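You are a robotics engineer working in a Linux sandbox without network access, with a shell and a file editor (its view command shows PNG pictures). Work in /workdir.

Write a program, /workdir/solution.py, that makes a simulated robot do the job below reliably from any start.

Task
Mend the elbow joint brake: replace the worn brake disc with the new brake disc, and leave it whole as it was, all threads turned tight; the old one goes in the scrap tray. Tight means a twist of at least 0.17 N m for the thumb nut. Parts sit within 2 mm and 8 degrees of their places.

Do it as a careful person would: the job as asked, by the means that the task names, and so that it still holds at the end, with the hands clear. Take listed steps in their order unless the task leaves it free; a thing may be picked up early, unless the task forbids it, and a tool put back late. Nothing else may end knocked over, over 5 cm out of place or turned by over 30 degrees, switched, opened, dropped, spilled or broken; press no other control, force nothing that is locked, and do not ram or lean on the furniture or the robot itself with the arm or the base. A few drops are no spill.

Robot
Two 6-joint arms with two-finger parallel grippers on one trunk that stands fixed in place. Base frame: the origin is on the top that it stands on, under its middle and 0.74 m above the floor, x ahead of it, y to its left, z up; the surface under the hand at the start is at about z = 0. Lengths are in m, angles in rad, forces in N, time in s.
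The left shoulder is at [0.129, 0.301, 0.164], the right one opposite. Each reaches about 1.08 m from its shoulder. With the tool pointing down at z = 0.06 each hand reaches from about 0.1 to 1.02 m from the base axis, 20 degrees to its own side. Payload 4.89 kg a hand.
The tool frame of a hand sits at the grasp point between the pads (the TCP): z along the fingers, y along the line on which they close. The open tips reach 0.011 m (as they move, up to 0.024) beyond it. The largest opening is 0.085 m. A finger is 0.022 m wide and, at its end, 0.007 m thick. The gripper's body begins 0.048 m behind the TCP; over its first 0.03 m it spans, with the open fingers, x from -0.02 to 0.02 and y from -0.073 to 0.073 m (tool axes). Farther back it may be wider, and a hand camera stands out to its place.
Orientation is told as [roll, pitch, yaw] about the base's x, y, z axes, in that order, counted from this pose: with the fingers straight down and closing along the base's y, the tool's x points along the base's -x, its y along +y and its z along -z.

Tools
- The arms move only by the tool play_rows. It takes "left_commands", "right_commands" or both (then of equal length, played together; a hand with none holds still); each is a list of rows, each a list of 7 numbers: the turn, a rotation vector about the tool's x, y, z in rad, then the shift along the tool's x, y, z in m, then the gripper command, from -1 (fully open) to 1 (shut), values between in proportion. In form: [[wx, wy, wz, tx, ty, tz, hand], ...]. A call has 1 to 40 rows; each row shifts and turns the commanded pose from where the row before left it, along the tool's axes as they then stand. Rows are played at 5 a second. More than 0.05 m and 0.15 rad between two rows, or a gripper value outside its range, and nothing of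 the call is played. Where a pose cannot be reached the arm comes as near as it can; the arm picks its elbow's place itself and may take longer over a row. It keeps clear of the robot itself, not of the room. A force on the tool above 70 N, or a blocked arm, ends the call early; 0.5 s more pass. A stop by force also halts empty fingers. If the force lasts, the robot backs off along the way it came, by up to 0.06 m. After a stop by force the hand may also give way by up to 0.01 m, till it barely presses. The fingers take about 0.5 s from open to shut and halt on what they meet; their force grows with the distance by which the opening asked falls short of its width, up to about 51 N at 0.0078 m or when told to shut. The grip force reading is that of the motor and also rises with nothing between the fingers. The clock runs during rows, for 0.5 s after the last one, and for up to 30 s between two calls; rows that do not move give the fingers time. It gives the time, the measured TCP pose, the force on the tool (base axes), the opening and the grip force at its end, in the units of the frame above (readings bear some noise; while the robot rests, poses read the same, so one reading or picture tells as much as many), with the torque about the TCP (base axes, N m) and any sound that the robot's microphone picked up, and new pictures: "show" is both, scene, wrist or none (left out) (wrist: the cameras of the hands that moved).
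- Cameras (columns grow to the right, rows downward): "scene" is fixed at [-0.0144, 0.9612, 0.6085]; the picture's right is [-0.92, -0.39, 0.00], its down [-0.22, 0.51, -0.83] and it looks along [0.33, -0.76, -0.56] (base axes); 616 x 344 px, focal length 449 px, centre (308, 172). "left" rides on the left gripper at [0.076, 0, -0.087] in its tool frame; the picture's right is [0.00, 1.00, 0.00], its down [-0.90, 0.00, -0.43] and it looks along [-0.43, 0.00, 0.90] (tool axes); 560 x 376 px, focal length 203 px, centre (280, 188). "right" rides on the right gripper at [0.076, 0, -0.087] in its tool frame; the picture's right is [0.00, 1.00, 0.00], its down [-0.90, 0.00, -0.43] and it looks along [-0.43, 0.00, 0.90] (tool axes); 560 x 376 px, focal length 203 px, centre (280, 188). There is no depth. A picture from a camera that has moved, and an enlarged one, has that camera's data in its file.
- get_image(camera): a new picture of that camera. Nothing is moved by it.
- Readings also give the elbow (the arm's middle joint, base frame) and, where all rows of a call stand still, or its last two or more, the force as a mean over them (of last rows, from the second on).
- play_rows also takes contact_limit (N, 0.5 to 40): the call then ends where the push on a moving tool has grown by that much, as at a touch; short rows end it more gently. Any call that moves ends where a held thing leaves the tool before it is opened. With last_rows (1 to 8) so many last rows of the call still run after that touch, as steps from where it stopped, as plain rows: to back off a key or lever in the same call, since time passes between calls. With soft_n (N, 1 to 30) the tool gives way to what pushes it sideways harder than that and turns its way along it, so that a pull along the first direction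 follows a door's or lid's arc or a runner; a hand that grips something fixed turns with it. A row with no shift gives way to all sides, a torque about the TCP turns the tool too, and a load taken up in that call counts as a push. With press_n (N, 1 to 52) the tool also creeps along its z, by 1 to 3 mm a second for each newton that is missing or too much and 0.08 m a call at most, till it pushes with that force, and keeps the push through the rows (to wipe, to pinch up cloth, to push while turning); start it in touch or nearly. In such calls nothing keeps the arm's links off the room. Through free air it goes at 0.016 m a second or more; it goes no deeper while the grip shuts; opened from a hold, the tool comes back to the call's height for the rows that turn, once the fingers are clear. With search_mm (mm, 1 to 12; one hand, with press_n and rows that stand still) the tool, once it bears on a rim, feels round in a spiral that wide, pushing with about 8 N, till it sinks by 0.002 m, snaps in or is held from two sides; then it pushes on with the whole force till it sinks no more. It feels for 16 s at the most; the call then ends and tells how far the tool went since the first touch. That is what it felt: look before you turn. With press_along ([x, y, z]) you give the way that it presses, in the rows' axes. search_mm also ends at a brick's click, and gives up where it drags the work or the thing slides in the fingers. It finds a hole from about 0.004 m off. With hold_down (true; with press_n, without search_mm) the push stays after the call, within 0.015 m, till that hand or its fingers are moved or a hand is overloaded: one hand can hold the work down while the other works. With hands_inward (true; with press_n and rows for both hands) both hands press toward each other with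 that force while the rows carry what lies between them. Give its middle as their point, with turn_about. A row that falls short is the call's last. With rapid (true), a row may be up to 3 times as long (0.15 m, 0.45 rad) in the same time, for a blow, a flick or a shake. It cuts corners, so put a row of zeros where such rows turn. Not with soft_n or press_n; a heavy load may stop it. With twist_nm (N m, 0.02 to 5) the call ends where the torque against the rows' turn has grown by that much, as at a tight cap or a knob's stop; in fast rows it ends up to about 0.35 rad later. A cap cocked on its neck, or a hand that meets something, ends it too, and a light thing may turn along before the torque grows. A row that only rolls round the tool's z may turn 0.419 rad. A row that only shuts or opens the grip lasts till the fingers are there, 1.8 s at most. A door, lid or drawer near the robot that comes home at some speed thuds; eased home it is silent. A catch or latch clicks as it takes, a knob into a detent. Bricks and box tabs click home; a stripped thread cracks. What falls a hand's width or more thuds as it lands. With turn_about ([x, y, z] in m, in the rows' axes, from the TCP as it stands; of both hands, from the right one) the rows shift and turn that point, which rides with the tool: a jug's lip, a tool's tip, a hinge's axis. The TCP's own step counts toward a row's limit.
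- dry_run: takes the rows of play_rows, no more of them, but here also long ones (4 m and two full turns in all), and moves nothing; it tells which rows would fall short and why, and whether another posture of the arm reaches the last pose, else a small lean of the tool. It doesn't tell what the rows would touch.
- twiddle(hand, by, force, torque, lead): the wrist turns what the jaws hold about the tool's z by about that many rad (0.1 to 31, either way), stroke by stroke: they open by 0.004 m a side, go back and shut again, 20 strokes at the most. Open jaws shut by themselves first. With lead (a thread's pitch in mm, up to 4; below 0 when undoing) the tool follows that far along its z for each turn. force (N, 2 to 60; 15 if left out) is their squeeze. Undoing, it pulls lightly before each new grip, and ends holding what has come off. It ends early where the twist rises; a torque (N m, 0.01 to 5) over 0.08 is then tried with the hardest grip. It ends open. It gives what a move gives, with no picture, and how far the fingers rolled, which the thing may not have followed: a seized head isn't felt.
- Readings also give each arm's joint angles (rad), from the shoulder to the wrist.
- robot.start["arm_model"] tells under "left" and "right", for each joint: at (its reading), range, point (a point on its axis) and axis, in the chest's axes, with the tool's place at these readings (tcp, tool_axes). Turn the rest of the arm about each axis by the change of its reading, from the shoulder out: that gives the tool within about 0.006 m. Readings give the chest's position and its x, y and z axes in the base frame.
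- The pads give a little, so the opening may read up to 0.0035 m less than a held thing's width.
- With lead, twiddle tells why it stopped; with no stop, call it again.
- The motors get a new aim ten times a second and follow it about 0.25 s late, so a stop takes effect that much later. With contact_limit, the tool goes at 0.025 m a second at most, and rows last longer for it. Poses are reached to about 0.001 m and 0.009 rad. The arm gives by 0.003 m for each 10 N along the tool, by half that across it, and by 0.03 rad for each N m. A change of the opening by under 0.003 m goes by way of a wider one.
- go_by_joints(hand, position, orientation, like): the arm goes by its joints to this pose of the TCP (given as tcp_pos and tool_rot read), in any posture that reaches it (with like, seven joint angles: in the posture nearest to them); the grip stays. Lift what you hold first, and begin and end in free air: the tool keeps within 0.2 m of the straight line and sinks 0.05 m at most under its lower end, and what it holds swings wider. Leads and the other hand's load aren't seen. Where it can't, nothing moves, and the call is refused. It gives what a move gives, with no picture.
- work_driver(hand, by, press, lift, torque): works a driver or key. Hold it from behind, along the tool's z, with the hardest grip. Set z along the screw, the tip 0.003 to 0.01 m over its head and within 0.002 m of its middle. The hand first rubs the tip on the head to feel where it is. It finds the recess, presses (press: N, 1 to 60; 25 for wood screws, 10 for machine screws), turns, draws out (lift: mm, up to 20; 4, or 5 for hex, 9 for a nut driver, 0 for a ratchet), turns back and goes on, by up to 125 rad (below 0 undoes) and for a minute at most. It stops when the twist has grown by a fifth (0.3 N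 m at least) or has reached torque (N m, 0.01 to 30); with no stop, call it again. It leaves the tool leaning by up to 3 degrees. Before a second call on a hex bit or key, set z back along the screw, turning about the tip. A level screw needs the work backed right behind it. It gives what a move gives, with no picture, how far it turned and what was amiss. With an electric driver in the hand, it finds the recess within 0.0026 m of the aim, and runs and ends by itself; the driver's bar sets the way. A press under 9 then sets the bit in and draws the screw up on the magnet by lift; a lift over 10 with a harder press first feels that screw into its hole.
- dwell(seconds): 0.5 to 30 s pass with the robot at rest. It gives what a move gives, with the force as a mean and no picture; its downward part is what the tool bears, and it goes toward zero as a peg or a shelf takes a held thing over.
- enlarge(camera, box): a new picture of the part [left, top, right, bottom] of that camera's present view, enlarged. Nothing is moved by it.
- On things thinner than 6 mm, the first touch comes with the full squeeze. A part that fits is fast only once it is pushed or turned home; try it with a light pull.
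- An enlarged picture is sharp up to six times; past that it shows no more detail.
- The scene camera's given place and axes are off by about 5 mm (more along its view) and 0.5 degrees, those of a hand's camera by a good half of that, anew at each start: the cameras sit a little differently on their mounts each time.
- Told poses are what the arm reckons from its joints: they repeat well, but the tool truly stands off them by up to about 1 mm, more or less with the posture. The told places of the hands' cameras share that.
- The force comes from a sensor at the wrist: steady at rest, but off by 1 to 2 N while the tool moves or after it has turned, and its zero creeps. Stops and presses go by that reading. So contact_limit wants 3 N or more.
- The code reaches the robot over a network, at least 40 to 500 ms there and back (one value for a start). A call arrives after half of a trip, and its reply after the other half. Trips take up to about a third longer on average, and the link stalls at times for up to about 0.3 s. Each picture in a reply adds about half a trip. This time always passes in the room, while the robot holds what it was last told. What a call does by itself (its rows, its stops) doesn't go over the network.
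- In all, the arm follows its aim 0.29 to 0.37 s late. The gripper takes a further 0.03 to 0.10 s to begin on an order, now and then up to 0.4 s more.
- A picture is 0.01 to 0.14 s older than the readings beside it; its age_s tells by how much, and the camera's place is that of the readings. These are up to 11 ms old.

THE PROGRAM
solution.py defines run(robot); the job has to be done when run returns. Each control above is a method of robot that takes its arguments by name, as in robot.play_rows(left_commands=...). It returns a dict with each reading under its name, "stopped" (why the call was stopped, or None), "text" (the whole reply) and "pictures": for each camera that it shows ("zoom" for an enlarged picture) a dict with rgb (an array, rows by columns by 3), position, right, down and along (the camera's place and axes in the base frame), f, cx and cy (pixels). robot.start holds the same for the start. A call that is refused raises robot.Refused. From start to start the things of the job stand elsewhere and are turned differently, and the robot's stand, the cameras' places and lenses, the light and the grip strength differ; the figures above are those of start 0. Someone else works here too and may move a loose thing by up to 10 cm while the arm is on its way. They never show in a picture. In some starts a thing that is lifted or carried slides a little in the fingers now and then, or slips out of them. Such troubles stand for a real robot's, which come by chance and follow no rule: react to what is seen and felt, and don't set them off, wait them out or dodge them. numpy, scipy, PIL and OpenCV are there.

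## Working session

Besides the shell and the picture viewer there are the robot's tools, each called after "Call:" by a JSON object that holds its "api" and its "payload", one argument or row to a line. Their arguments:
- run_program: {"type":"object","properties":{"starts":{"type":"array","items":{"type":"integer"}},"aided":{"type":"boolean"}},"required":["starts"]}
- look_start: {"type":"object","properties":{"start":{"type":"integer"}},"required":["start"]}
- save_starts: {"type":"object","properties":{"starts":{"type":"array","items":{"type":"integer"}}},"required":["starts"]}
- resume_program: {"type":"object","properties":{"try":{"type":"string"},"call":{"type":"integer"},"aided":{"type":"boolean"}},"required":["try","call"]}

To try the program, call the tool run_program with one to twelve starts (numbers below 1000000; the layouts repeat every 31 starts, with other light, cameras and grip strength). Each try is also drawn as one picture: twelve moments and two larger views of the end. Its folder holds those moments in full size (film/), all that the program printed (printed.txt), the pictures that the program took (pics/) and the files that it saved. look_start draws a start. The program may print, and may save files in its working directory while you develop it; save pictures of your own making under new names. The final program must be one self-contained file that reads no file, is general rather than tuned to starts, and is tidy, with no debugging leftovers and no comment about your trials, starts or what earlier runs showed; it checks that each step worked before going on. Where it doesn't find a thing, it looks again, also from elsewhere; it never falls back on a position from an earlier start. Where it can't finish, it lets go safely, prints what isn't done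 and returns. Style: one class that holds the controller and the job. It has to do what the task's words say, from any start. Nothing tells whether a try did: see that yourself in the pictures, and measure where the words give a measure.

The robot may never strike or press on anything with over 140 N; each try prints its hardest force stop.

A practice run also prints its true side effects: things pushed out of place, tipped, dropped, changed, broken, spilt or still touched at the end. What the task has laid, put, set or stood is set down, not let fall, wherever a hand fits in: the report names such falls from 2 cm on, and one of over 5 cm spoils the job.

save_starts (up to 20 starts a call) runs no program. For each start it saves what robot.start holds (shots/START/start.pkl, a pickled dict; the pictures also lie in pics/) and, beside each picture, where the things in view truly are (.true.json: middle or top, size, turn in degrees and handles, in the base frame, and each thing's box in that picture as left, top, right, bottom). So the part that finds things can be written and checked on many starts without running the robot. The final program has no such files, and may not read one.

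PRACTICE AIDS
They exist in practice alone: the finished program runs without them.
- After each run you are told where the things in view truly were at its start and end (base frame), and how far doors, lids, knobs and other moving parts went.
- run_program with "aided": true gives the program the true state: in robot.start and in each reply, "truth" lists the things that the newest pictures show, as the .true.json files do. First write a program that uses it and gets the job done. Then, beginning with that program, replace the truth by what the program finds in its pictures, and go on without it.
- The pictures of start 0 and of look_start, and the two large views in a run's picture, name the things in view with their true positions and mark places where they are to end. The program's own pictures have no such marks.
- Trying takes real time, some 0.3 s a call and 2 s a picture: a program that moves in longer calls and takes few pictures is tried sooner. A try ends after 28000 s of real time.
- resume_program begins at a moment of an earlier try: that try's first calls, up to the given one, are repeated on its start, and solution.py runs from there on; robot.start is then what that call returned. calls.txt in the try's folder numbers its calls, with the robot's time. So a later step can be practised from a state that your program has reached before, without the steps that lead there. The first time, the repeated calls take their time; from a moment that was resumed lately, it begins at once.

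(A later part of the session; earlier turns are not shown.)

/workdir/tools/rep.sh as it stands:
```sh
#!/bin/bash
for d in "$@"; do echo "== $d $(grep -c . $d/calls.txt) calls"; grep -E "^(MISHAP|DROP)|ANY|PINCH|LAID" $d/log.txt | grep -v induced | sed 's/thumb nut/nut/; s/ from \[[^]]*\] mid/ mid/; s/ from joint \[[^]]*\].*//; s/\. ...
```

Call:
{"api": "run_program", "payload": {
  "starts": [4,6,7,9,10,12,14,16,18,19],
  "aided": true
}}

```text
start 4: the program ran to its end; ended at 2234 s after 1177 calls; force stops 0; side effects: none; picture: runs/024_start4/film.png
truly, at the start (base frame, m): new brake disc middle [0.132, 0.106, 0.008], turned 127.0 degrees; joint cover middle [0.323, 0.225, 0.083], turned -90.0 degrees; scrap top [0.333, 0.458, 0.004], turned -72.0 degrees; leaflet middle [0.587, 0.431, 0.133], turned -82.0 degrees; scrap tray middle [0.333, 0.458, 0.011], turned -72.0 degrees; legend plate middle [0.358, -0.06, 0.018], turned -90.0 degrees; red contact block middle [0.263, -0.07, 0.022], turned -90.0 degrees; green contact block middle [0.263, -0.115, 0.022], turned -90.0 degrees; cable gland middle [0.356, -0.152, 0.01], turned -75.0 degrees; red contact block middle [0.263, -0.16, 0.022], turned -90.0 degrees
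truly, at the end (base frame, m): new brake disc middle [0.132, 0.106, 0.008], turned 127.0 degrees; brake magnet middle [0.404, 0.186, 0.029], turned -87.0 degrees; thumb nut middle [0.363, 0.345, 0.008], turned -45.0 degrees; thumb nut middle [0.303, 0.105, 0.008], turned -94.0 degrees; joint cover middle [0.183, 0.225, 0.039], turned -23.0 degrees; worn brake disc middle [0.323, 0.225, 0.058], turned -90.0 degrees; scrap top [0.333, 0.458, 0.004], turned -72.0 degrees; legend plate middle [0.358, -0.06, 0.018], turned -90.0 degrees; cable gland middle [0.356, -0.152, 0.01], turned -75.0 degrees; red contact block middle [0.263, -0.07, 0.022], turned -90.0 degrees; green contact block middle [0.263, -0.115, 0.022], turned -90.0 degrees; red contact block middle [0.263, -0.16, 0.022], turned -90.0 degrees; leaflet middle [0.622, -0.315, 0.133], turned -90.0 degrees
remove: (induced) the magnet slipped
remove: the magnet is not to be seen
remove: the magnet is not to be seen
remove: the magnet is not to be seen
remove: the magnet is not to be seen
remove: the magnet is not to be seen
remove: the magnet is not to be seen
remove: the magnet is not to be seen
Stopped: the magnet is not to be seen. Not done: take off the magnet; put the worn disc in the scrap tray; find the shaft; fit the new disc; fit the magnet; screw on the first thumb nut; screw on the second thumb nut; fit the cover

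start 6: the program ran to its end; ended at 1674 s after 844 calls; force stops 0; side effects: sb legend was pushed out of place; br worn was dropped, not set down; picture: runs/024_start6/film.png
truly, at the start (base frame, m): new brake disc middle [0.364, 0.134, 0.008], turned -130.0 degrees; joint cover middle [0.273, 0.275, 0.083], turned -90.0 degrees; scrap top [0.263, 0.436, 0.004], turned 71.0 degrees; legend plate middle [0.308, -0.01, 0.018], turned -90.0 degrees; leaflet middle [0.533, 0.391, 0.133], turned -94.0 degrees; cable gland middle [0.306, -0.102, 0.01], turned -75.0 degrees; scrap tray middle [0.263, 0.436, 0.011], turned 71.0 degrees; leaflet middle [0.572, -0.265, 0.133], turned -90.0 degrees
truly, at the end (base frame, m): new brake disc middle [0.273, 0.275, 0.058], turned 31.0 degrees; joint cover middle [0.273, 0.275, 0.083], turned 173.0 degrees; worn brake disc middle [0.271, 0.429, 0.012], turned 69.0 degrees; scrap top [0.269, 0.445, 0.004], turned 73.0 degrees; cable gland middle [0.306, -0.102, 0.01], turned -75.0 degrees; leaflet middle [0.572, -0.265, 0.133], turned -90.0 degrees; green contact block middle [0.213, -0.065, 0.022], turned -90.0 degrees; red contact block middle [0.213, -0.11, 0.022], turned -90.0 degrees; legend plate middle [0.259, -0.008, 0.004], turned -137.0 degrees; red contact block middle [0.213, -0.02, 0.022], turned -90.0 degrees
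remove: (induced) the cover slipped
remove: (induced) the first thumb nut slipped
remove: the second thumb nut slipped out of the fingers
remove: the fingers did not close on the second thumb nut
scrap: (induced) the worn disc slipped
scrap: the fingers met something on the way to the worn disc
mount: (induced) the new disc slipped
mount: the cover slipped out of the fingers

start 7: the program ran to its end; ended at 1284 s after 1180 calls; force stops 0; side effects: none; picture: runs/024_start7/film.png
truly, at the start (base frame, m): new brake disc middle [0.148, 0.073, 0.008], turned 142.0 degrees; joint cover middle [0.323, 0.225, 0.083], turned -90.0 degrees; scrap top [0.274, 0.433, 0.004], turned -129.0 degrees; legend plate middle [0.358, -0.06, 0.018], turned -90.0 degrees; scrap tray middle [0.274, 0.433, 0.011], turned -129.0 degrees; red contact block middle [0.263, -0.07, 0.022], turned -90.0 degrees; green contact block middle [0.263, -0.115, 0.022], turned -90.0 degrees; leaflet middle [0.591, 0.357, 0.133], turned -95.0 degrees; cable gland middle [0.356, -0.152, 0.01], turned -75.0 degrees; red contact block middle [0.263, -0.16, 0.022], turned -90.0 degrees
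truly, at the end (base frame, m): new brake disc middle [0.323, 0.225, 0.058], turned -150.0 degrees; brake magnet middle [0.323, 0.225, 0.07], turned -90.0 degrees; thumb nut middle [0.169, 0.223, 0.008], turned -44.0 degrees; thumb nut middle [0.303, 0.105, 0.008], turned -95.0 degrees; joint cover middle [0.066, 0.185, 0.053], turned -146.0 degrees; worn brake disc middle [0.273, 0.431, 0.012], turned -85.0 degrees; scrap top [0.274, 0.433, 0.004], turned -129.0 degrees; legend plate middle [0.358, -0.06, 0.018], turned -90.0 degrees; cable gland middle [0.356, -0.152, 0.01], turned -75.0 degrees; red contact block middle [0.263, -0.07, 0.022], turned -90.0 degrees; green contact block middle [0.263, -0.115, 0.022], turned -90.0 degrees; red contact block middle [0.263, -0.16, 0.022], turned -90.0 degrees; leaflet middle [0.622, -0.315, 0.133], turned -90.0 degrees
remove: (induced) the cover slipped
remove: the cover slipped out of the fingers
remove: (induced) the magnet slipped
mount: (induced) the new disc slipped
mount: (induced) the new disc slipped
fasten: the first thumb nut slipped out of the fingers
fasten: the right arm fell short of its pose: out of reach
fasten: the first thumb nut is not to be seen
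fasten: the first thumb nut is not to be seen
fasten: the first thumb nut is not to be seen
fasten: the first thumb nut is not to be seen
fasten: the first thumb nut is not to be seen
fasten: the first thumb nut is not to be seen
Stopped: the first thumb nut is not to be seen. Not done: screw on the first thumb nut; screw on the second thumb nut; fit the cover
let_go: the right arm fell short of its pose: out of reach
let_go: the right arm fell short of its pose: out of reach
let_go: the right arm fell short of its pose: out of reach
let_go: the right arm fell short of its pose: out of reach
let_go: the right arm fell short of its pose: out of reach
let_go: the right arm fell short of its pose: out of reach

start 9: the program ran to its end; ended at 2839 s after 1850 calls; force stops 0; side effects: none; picture: runs/024_start9/film.png
truly, at the start (base frame, m): joint cover middle [0.273, 0.275, 0.083], turned -90.0 degrees; scrap top [0.263, 0.467, 0.004], turned -108.0 degrees; legend plate middle [0.308, -0.01, 0.018], turned -90.0 degrees; leaflet middle [0.504, 0.361, 0.133], turned -106.0 degrees; red contact block middle [0.213, -0.02, 0.022], turned -90.0 degrees; cable gland middle [0.306, -0.102, 0.01], turned -75.0 degrees; green contact block middle [0.213, -0.065, 0.022], turned -90.0 degrees; scrap tray middle [0.263, 0.467, 0.011], turned -108.0 degrees; red contact block middle [0.213, -0.11, 0.022], turned -90.0 degrees
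truly, at the end (base frame, m): new brake disc middle [0.106, 0.148, 0.008], turned -147.0 degrees; brake magnet middle [0.273, 0.275, 0.07], turned -90.0 degrees; thumb nut middle [0.013, 0.195, 0.011], turned 82.0 degrees; thumb nut middle [0.273, 0.155, 0.008], turned -95.0 degrees; joint cover middle [0.453, 0.075, 0.039], turned -51.0 degrees; worn brake disc middle [0.273, 0.275, 0.058], turned -90.0 degrees; scrap top [0.263, 0.467, 0.004], turned -108.0 degrees; legend plate middle [0.308, -0.01, 0.018], turned -90.0 degrees; cable gland middle [0.306, -0.102, 0.01], turned -75.0 degrees; leaflet middle [0.572, -0.265, 0.133], turned -90.0 degrees; green contact block middle [0.213, -0.065, 0.022], turned -90.0 degrees; red contact block middle [0.213, -0.11, 0.022], turned -90.0 degrees; red contact block middle [0.213, -0.02, 0.022], turned -90.0 degrees
remove: (induced) the second thumb nut slipped
remove: the fingers did not close on the second thumb nut
remove: the second thumb nut is not to be seen
remove: the second thumb nut does not stay upright
remove: the second thumb nut does not stay upright
remove: the second thumb nut does not stay upright
remove: the second thumb nut is not to be seen
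remove: the second thumb nut does not stay upright
Stopped: the second thumb nut does not stay upright. Not done: take off the second thumb nut; take off the magnet; put the worn disc in the scrap tray; find the shaft; fit the new disc; fit the magnet; screw on the first thumb nut; screw on the second thumb nut; fit the cover

start 10: the program ran to its end; ended at 1255 s after 738 calls; force stops 0; side effects: none; picture: runs/024_start10/film.png
truly, at the start (base frame, m): new brake disc middle [0.198, 0.085, 0.008], turned 111.0 degrees; joint cover middle [0.323, 0.225, 0.083], turned -90.0 degrees; scrap top [0.317, 0.488, 0.004], turned -127.0 degrees; legend plate middle [0.358, -0.06, 0.018], turned -90.0 degrees; leaflet middle [0.585, 0.407, 0.133], turned -104.0 degrees; red contact block middle [0.263, -0.07, 0.022], turned -90.0 degrees; green contact block middle [0.263, -0.115, 0.022], turned -90.0 degrees; cable gland middle [0.356, -0.152, 0.01], turned -75.0 degrees; red contact block middle [0.263, -0.16, 0.022], turned -90.0 degrees; scrap tray middle [0.317, 0.488, 0.011], turned -127.0 degrees
truly, at the end (base frame, m): joint cover middle [0.323, 0.225, 0.083], turned -90.0 degrees; worn brake disc middle [0.315, 0.482, 0.012], turned -26.0 degrees; scrap top [0.317, 0.488, 0.004], turned -127.0 degrees; legend plate middle [0.358, -0.06, 0.018], turned -90.0 degrees; cable gland middle [0.356, -0.152, 0.01], turned -75.0 degrees; red contact block middle [0.263, -0.07, 0.022], turned -90.0 degrees; green contact block middle [0.263, -0.115, 0.022], turned -90.0 degrees; red contact block middle [0.263, -0.16, 0.022], turned -90.0 degrees; leaflet middle [0.622, -0.315, 0.133], turned -90.0 degrees
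scrap: (induced) the worn disc slipped
scrap: (induced) the worn disc slipped
scrap: (induced) the worn disc slipped
scrap: (induced) the worn disc slipped

start 12: the program ran to its end; ended at 2405 s after 1324 calls; force stops 0; side effects: none; picture: runs/024_start12/film.png
truly, at the start (base frame, m): new brake disc middle [0.169, 0.058, 0.008], turned 151.0 degrees; joint cover middle [0.323, 0.225, 0.083], turned -90.0 degrees; leaflet middle [0.596, 0.37, 0.133], turned -101.0 degrees; legend plate middle [0.358, -0.06, 0.018], turned -90.0 degrees; red contact block middle [0.263, -0.07, 0.022], turned -90.0 degrees; cable gland middle [0.356, -0.152, 0.01], turned -75.0 degrees; green contact block middle [0.263, -0.115, 0.022], turned -90.0 degrees; red contact block middle [0.263, -0.16, 0.022], turned -90.0 degrees; scrap tray middle [0.232, 0.421, 0.011], turned -127.0 degrees
truly, at the end (base frame, m): joint cover middle [0.323, 0.225, 0.083], turned -90.0 degrees; worn brake disc middle [0.233, 0.42, 0.012], turned 39.0 degrees; scrap top [0.232, 0.421, 0.004], turned -127.0 degrees; legend plate middle [0.358, -0.06, 0.018], turned -90.0 degrees; cable gland middle [0.356, -0.152, 0.01], turned -75.0 degrees; red contact block middle [0.263, -0.07, 0.022], turned -90.0 degrees; green contact block middle [0.263, -0.115, 0.022], turned -90.0 degrees; red contact block middle [0.263, -0.16, 0.022], turned -90.0 degrees; leaflet middle [0.622, -0.315, 0.133], turned -90.0 degrees
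remove: (induced) the magnet slipped
remove: the magnet is not to be seen
remove: the magnet is not to be seen
remove: the magnet is not to be seen
remove: the magnet is not to be seen
remove: the right hand met something on its way down
scrap: (induced) the worn disc slipped
mount: (induced) the new disc slipped
mount: (induced) the magnet slipped

start 14: the program ran to its end; ended at 1446 s after 865 calls; force stops 0; side effects: none; picture: runs/024_start14/film.png
truly, at the start (base frame, m): new brake disc middle [0.203, 0.298, 0.008], turned 36.0 degrees; joint cover middle [0.323, 0.225, 0.083], turned -90.0 degrees; scrap top [0.314, 0.482, 0.004], turned -106.0 degrees; leaflet middle [0.559, 0.393, 0.133], turned -83.0 degrees; legend plate middle [0.358, -0.06, 0.018], turned -90.0 degrees; cable gland middle [0.356, -0.152, 0.01], turned -75.0 degrees; scrap tray middle [0.314, 0.482, 0.011], turned -106.0 degrees; red contact block middle [0.263, -0.07, 0.022], turned -90.0 degrees; green contact block middle [0.263, -0.115, 0.022], turned -90.0 degrees; red contact block middle [0.263, -0.16, 0.022], turned -90.0 degrees; leaflet middle [0.622, -0.315, 0.133], turned -90.0 degrees
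truly, at the end (base frame, m): joint cover middle [0.323, 0.225, 0.083], turned -63.0 degrees; worn brake disc middle [0.311, 0.478, 0.012], turned -114.0 degrees; scrap top [0.314, 0.482, 0.004], turned -106.0 degrees; legend plate middle [0.358, -0.06, 0.018], turned -90.0 degrees; cable gland middle [0.356, -0.152, 0.01], turned -75.0 degrees; red contact block middle [0.263, -0.07, 0.022], turned -90.0 degrees; green contact block middle [0.263, -0.115, 0.022], turned -90.0 degrees; red contact block middle [0.263, -0.16, 0.022], turned -90.0 degrees; leaflet middle [0.628, -0.317, 0.133], turned -92.0 degrees
mount: (induced) the magnet slipped
mount: the fingers did not close on the magnet
mount: the right arm fell short of its pose: stopped in row 3 (right hand): the arm was blocked; the commanded pose is now the measured one
fasten: (induced) the first thumb nut slipped
mount: (induced) the cover slipped
mount: (induced) the cover slipped

start 16: the program ran to its end; ended at 748 s after 566 calls; force stops 0; side effects: none; picture: runs/024_start16/film.png
truly, at the start (base frame, m): new brake disc middle [0.306, 0.085, 0.008], turned -109.0 degrees; joint cover middle [0.273, 0.275, 0.083], turned -90.0 degrees; scrap top [0.216, 0.448, 0.004], turned -66.0 degrees; legend plate middle [0.308, -0.01, 0.018], turned -90.0 degrees; cable gland middle [0.306, -0.102, 0.01], turned -75.0 degrees; red contact block middle [0.213, -0.02, 0.022], turned -90.0 degrees; green contact block middle [0.213, -0.065, 0.022], turned -90.0 degrees; leaflet middle [0.486, 0.422, 0.133], turned -89.0 degrees; red contact block middle [0.213, -0.11, 0.022], turned -90.0 degrees; leaflet middle [0.572, -0.265, 0.133], turned -90.0 degrees
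truly, at the end (base frame, m): brake magnet middle [0.434, 0.016, 0.012], turned -99.0 degrees; joint cover middle [0.113, 0.196, 0.039], turned 166.0 degrees; worn brake disc middle [0.217, 0.448, 0.012], turned -48.0 degrees; scrap top [0.216, 0.448, 0.004], turned -66.0 degrees; scrap tray middle [0.216, 0.448, 0.011], turned -66.0 degrees; leaflet middle [0.486, 0.422, 0.133], turned -89.0 degrees
remove: the cover slipped out of the fingers
scrap: (induced) the worn disc slipped
scrap: the right arm fell short of its pose: stopped in row 3 (left hand): the arm was blocked (arm near the other arm); the commanded pose is now the measured one
scrap: the worn disc is not to be seen
scrap: the worn disc is not to be seen
scrap: the worn disc is not to be seen
scrap: the worn disc is not to be seen
scrap: the worn disc is not to be seen
scrap: the worn disc is not to be seen
Stopped: the worn disc is not to be seen. Not done: put the worn disc in the scrap tray; find the shaft; fit the new disc; fit the magnet; screw on the first thumb nut; screw on the second thumb nut; fit the cover
let_go: the right arm fell short of its pose: out of reach
let_go: the right arm fell short of its pose: out of reach
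let_go: the right arm fell short of its pose: out of reach
let_go: the right arm fell short of its pose: out of reach
let_go: the right arm fell short of its pose: out of reach
let_go: the right arm fell short of its pose: out of reach
let_go: the right arm fell short of its pose: out of reach
let_go: the right arm fell short of its pose: out of reach
Not done: take the hands clear (the right arm fell short of its pose: out of reach)

start 18: the program ran to its end; ended at 776 s after 439 calls; force stops 0; side effects: none; picture: runs/024_start18/film.png
truly, at the start (base frame, m): new brake disc middle [0.216, 0.105, 0.008], turned 57.0 degrees; joint cover middle [0.323, 0.225, 0.083], turned -90.0 degrees; scrap top [0.336, 0.448, 0.004], turned -87.0 degrees; scrap tray middle [0.336, 0.448, 0.011], turned -87.0 degrees; leaflet middle [0.558, 0.36, 0.133], turned -75.0 degrees; legend plate middle [0.358, -0.06, 0.018], turned -90.0 degrees; cable gland middle [0.356, -0.152, 0.01], turned -75.0 degrees; red contact block middle [0.263, -0.07, 0.022], turned -90.0 degrees; green contact block middle [0.263, -0.115, 0.022], turned -90.0 degrees
truly, at the end (base frame, m): new brake disc middle [0.216, 0.105, 0.008], turned 57.0 degrees; brake magnet middle [0.323, 0.225, 0.07], turned -90.0 degrees; thumb nut middle [0.343, 0.345, 0.008], turned 5.0 degrees; thumb nut middle [0.305, 0.114, 0.008], turned -72.0 degrees; joint cover middle [0.142, 0.206, 0.039], turned -20.0 degrees; worn brake disc middle [0.323, 0.225, 0.058], turned -90.0 degrees; scrap top [0.336, 0.448, 0.004], turned -87.0 degrees; legend plate middle [0.358, -0.06, 0.018], turned -90.0 degrees; cable gland middle [0.356, -0.152, 0.01], turned -75.0 degrees; red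 contact block middle [0.263, -0.07, 0.022], turned -90.0 degrees; green contact block middle [0.263, -0.115, 0.022], turned -90.0 degrees; red contact block middle [0.263, -0.16, 0.022], turned -90.0 degrees; leaflet middle [0.622, -0.315, 0.133], turned -90.0 degrees
remove: (induced) the first thumb nut slipped
remove: (induced) the second thumb nut slipped
remove: the right arm fell short of its pose: out of reach
remove: the right arm fell short of its pose: out of reach
remove: the right arm fell short of its pose: out of reach
remove: the right arm fell short of its pose: out of reach
remove: the right arm fell short of its pose: out of reach
remove: the right arm fell short of its pose: out of reach
remove: the right arm fell short of its pose: out of reach
Stopped: the right arm fell short of its pose: out of reach. Not done: take off the second thumb nut; take off the magnet; put the worn disc in the scrap tray; find the shaft; fit the new disc; fit the magnet; screw on the first thumb nut; screw on the second thumb nut; fit the cover

start 19: the program ran to its end; ended at 1190 s after 746 calls; force stops 0; side effects: none; picture: runs/024_start19/film.png
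truly, at the start (base frame, m): new brake disc middle [0.407, 0.092, 0.008], turned -51.0 degrees; joint cover middle [0.323, 0.225, 0.083], turned -90.0 degrees; scrap top [0.276, 0.424, 0.004], turned -111.0 degrees; legend plate middle [0.358, -0.06, 0.018], turned -90.0 degrees; cable gland middle [0.356, -0.152, 0.01], turned -75.0 degrees; red contact block middle [0.263, -0.07, 0.022], turned -90.0 degrees; leaflet middle [0.628, 0.319, 0.133], turned -89.0 degrees; scrap tray middle [0.276, 0.424, 0.011], turned -111.0 degrees; leaflet middle [0.622, -0.315, 0.133], turned -90.0 degrees
truly, at the end (base frame, m): new brake disc middle [0.323, 0.225, 0.058], turned -90.0 degrees; joint cover middle [0.323, 0.225, 0.083], turned 83.0 degrees; worn brake disc middle [0.275, 0.421, 0.012], turned -114.0 degrees; scrap top [0.276, 0.424, 0.004], turned -111.0 degrees; legend plate middle [0.358, -0.06, 0.018], turned -90.0 degrees; cable gland middle [0.356, -0.152, 0.01], turned -75.0 degrees; red contact block middle [0.263, -0.07, 0.022], turned -90.0 degrees; green contact block middle [0.263, -0.115, 0.022], turned -90.0 degrees; red contact block middle [0.263, -0.16, 0.022], turned -90.0 degrees; leaflet middle [0.622, -0.315, 0.133], turned -90.0 degrees
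remove: (induced) the cover slipped
remove: (induced) the magnet slipped
mount: (induced) the new disc slipped
mount: (induced) the magnet slipped
```

```bash
cd /workdir; N=12 tools/rep.sh runs/024_start4 runs/024_start16 runs/024_start18; N=30 tools/rep.sh runs/024_start7 runs/024_start9
```

```text
== runs/024_start4 1177 calls
DROP magnet
   ANY 204 magnet mid [404, 185, 28.6] tilt 90 share 0.39 T [0.404, 0.186, 0.029] t90
   ANY 216 magnet mid [325, 226.3, 38.9] tilt 164 share 0.38 T [0.404, 0.186, 0.029] t90
   ANY 228 magnet mid [323.3, 224, 43.1] tilt 174 share 0.34 T [0.404, 0.186, 0.029] t90
   ANY 267 magnet mid [407.7, 183.4, 29.4] tilt 75 share 0.37 T [0.404, 0.186, 0.029] t90
   ANY 279 magnet mid [321.8, 227.3, 39.4] tilt 20 share 0.35 T [0.404, 0.186, 0.029] t90
   ANY 291 magnet mid [271.1, -103, 50.2] tilt 99 share 0.25 T [0.404, 0.186, 0.029] t90
   ANY 312 magnet mid [241.3, 225.9, 28.8] tilt 110 share 0.35 T [0.404, 0.186, 0.029] t90
MISHAP call 318 the magnet is not to be seen
   ANY 337 magnet mid [404, 183.2, 33.3] tilt 93 share 0.41 T [0.404, 0.186, 0.029] t90
   ANY 349 magnet mid [324.9, 226.4, 38.7] tilt 165 share 0.36 T [0.404, 0.186, 0.029] t90
   ANY 361 magnet mid [325.6, 226.3, 38.8] tilt 162 share 0.35 T [0.404, 0.186, 0.029] t90
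== runs/024_start16 566 calls
MISHAP call 32 the cover slipped out of the fingers
   ANY 51 cover mid [273.3, 275.7, 84.1] tilt 0 share 0.83 T [0.273, 0.275, 0.084] t0
   PINCH cover w=35.6/35.5 hand tilt 0 room 26
   LAID cover tilt 0 hand 0 low 1.6 at
   ANY 87 cover mid [113.9, 196.3, 38.9] tilt 0 share 0.88 T [0.113, 0.196, 0.039] t0
DROP worn disc
   ANY 281 worn disc mid [274, 275.5, 57.2] tilt 0 share 0.58 T [0.273, 0.275, 0.058] t0
   PINCH worn disc w=28.1/28.1 hand tilt 0 room 5
   LAID worn disc tilt 0 hand 0 low -1.0 at
   ANY 327 worn disc mid [294.7, 375.9, 7.1] tilt 1 share 0.59 T [0.294, 0.376, 0.008] t0
MISHAP call 353 the right arm fell short of its pose: stopped in row 3 (left hand): the arm was blocked (arm near the other arm); 
MISHAP call 386 the worn disc is not to be seen
== runs/024_start18 439 calls
DROP first nut
   ANY 132 first nut mid [305.2, 113.1, 7.4] tilt 1 share 0.62 T [0.305, 0.114, 0.008] t0
DROP second nut
   ANY 213 second nut mid [328.8, 312, 6.9] tilt 179 share 0.65 T [0.329, 0.313, 0.008] t180
MISHAP call 222 the right arm fell short of its pose: out of reach
   ANY 241 second nut mid [328.9, 312, 6.8] tilt 179 share 0.63 T [0.329, 0.313, 0.008] t180
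MISHAP call 251 the right arm fell short of its pose: out of reach
   ANY 270 second nut mid [329, 312, 7.1] tilt 179 share 0.66 T [0.329, 0.313, 0.008] t180
MISHAP call 281 the right arm fell short of its pose: out of reach
   ANY 300 second nut mid [328.8, 312.1, 6.7] tilt 179 share 0.61 T [0.329, 0.313, 0.008] t180
MISHAP call 311 the right arm fell short of its pose: out of reach
   ANY 330 second nut mid [328.8, 312, 7.4] tilt 179 share 0.67 T [0.329, 0.313, 0.008] t180
== runs/024_start7 1180 calls
DROP cover
   ANY 54 cover mid [297.7, 212.8, 56.4] tilt 21 share 0.23 T [0.096, 0.201, 0.039] t180
   ANY 66 cover mid [95.8, 201.8, 38.2] tilt 180 share 0.88 T [0.096, 0.201, 0.039] t180
   PINCH cover w=5.3/4.5 hand tilt 30 room 33
MISHAP call 81 the cover slipped out of the fingers
   ANY 101 cover mid [7.9, 188.9, 38.1] tilt 180 share 0.82 T [0.008, 0.188, 0.039] t180
   PINCH cover w=4.8/4.5 hand tilt 30 room 38
   LAID cover tilt 90 hand 60 low -0.3 at
   ANY 138 cover mid [71.3, 190.3, 51.8] tilt 88 share 0.33 T [0.072, 0.189, 0.053] t90
   ANY 150 cover mid [286.1, 200.6, 59.2] tilt 105 share 0.28 T [0.072, 0.189, 0.053] t90
   ANY 162 cover mid [123, 56.8, 73.9] tilt 82 share 0.36 T [0.072, 0.189, 0.053] t90
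   ANY 174 cover mid [91, 218.5, 14] tilt 11 share 0.00 T [0.072, 0.189, 0.053] t90
   ANY 201 cover mid [71.9, 190.9, 53.6] tilt 89 share 0.23 T [0.072, 0.189, 0.053] t90
   ANY 213 cover mid [287.5, 226.5, 72.1] tilt 75 share 0.24 T [0.072, 0.189, 0.053] t90
   ANY 225 cover mid [321.5, 224.5, 43.8] tilt 4 share 0.42 T [0.072, 0.189, 0.053] t90
DROP magnet
   ANY 399 magnet mid [174.5, 207.5, 11.7] tilt 1 share 0.69 T [0.174, 0.207, 0.012] t0
DROP new disc
   ANY 482 new disc mid [219.8, 169.6, 7.6] tilt 2 share 0.70 T [0.22, 0.169, 0.008] t0
DROP new disc
   ANY 518 new disc mid [194, 138.1, 6.6] tilt 179 share 0.82 T [0.194, 0.137, 0.008] t180
   PINCH new disc w=55.6/56.0 hand tilt 51 room -26
   LAID new disc tilt 62 hand 67 low 0.6 at
   ANY 556 new disc mid [159, 90.4, 6.9] tilt 1 share 0.66 T [0.159, 0.09, 0.008] t0
MISHAP call 623 the first nut slipped out of the fingers
   ANY 642 first nut mid [315.7, 335.4, 6.8] tilt 179 share 0.66 T [0.316, 0.335, 0.008] t180
   PINCH first nut w=22.8/22.8 hand tilt 29 room 19
MISHAP call 663 the right arm fell short of its pose: out of reach
MISHAP call 747 the first nut is not to be seen
MISHAP call 831 the first nut is not to be seen
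== runs/024_start9 1850 calls
DROP second nut
   ANY 190 second nut mid [109.8, 186.7, 10.1] tilt 161 share 0.59 T [0.11, 0.188, 0.011] t158
   PINCH second nut w=23.1/22.8 hand tilt 20 room 12
   LAID second nut tilt 90 hand 50 low 4.4 at
   ANY 227 second nut mid [1.2, 209.4, 6.4] tilt 179 share 0.56 T [0.001, 0.21, 0.008] t180
   PINCH second nut w=22.8/22.8 hand tilt 32 room 26
   LAID second nut tilt 90 hand 60 low 8.2 at
   ANY 265 second nut mid [-3.2, 181.7, 6.2] tilt 179 share 0.67 T [-0.003, 0.183, 0.008] t180
   PINCH second nut w=0.0/22.8 hand tilt 51 room 26
MISHAP call 278 the fingers did not close on the second nut
   ANY 297 second nut mid [50.7, 211, 6.2] tilt 179 share 0.53 T [0.051, 0.211, 0.008] t180
   PINCH second nut w=22.8/22.8 hand tilt 41 room 29
   LAID second nut tilt 90 hand 50 low 6.7 at
   ANY 334 second nut mid [-0.6, 210.8, 6.7] tilt 179 share 0.61 T [-0.001, 0.212, 0.008] t180
   PINCH second nut w=22.8/22.8 hand tilt 31 room 26
   LAID second nut tilt 90 hand 59 low 8.7 at
   ANY 372 second nut mid [15.1, 194.1, 11.6] tilt 93 share 0.51 T [0.015, 0.194, 0.012] t90
   PINCH second nut w=22.8/22.8 hand tilt 17 room 23
   LAID second nut tilt 90 hand 20 low 0.9 at
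   ANY 410 second nut mid [13.1, 193.8, 10.7] tilt 94 share 0.42 T [0.013, 0.195, 0.011] t90
   ANY 422 second nut mid [108.2, 132.9, 7.3] tilt 37 share 0.29 T [0.013, 0.195, 0.011] t90
   ANY 434 second nut mid [117.9, 136.7, 7.7] tilt 39 share 0.27 T [0.013, 0.195, 0.011] t90
   ANY 446 second nut mid [95.9, 129.2, 12] tilt 92 share 0.33 T [0.013, 0.195, 0.011] t90
   ANY 473 second nut mid [114.2, 162.7, 6.6] tilt 178 share 0.26 T [0.013, 0.195, 0.011] t90
   ANY 485 second nut mid [124.9, 138.3, 9.7] tilt 99 share 0.26 T [0.013, 0.195, 0.011] t90
   ANY 506 second nut mid [272.6, 275.1, 61.1] tilt 105 share 0.38 T [0.273, 0.155, 0.008] t0
   ANY 518 second nut mid [272.1, 275.2, 61.7] tilt 66 share 0.36 T [0.273, 0.155, 0.008] t0
MISHAP call 524 the second nut is not to be seen
   ANY 543 second nut mid [12.8, 193.7, 11.2] tilt 92 share 0.48 T [0.013, 0.195, 0.011] t90
   PINCH second nut w=22.8/22.8 hand tilt 19 room 40
```

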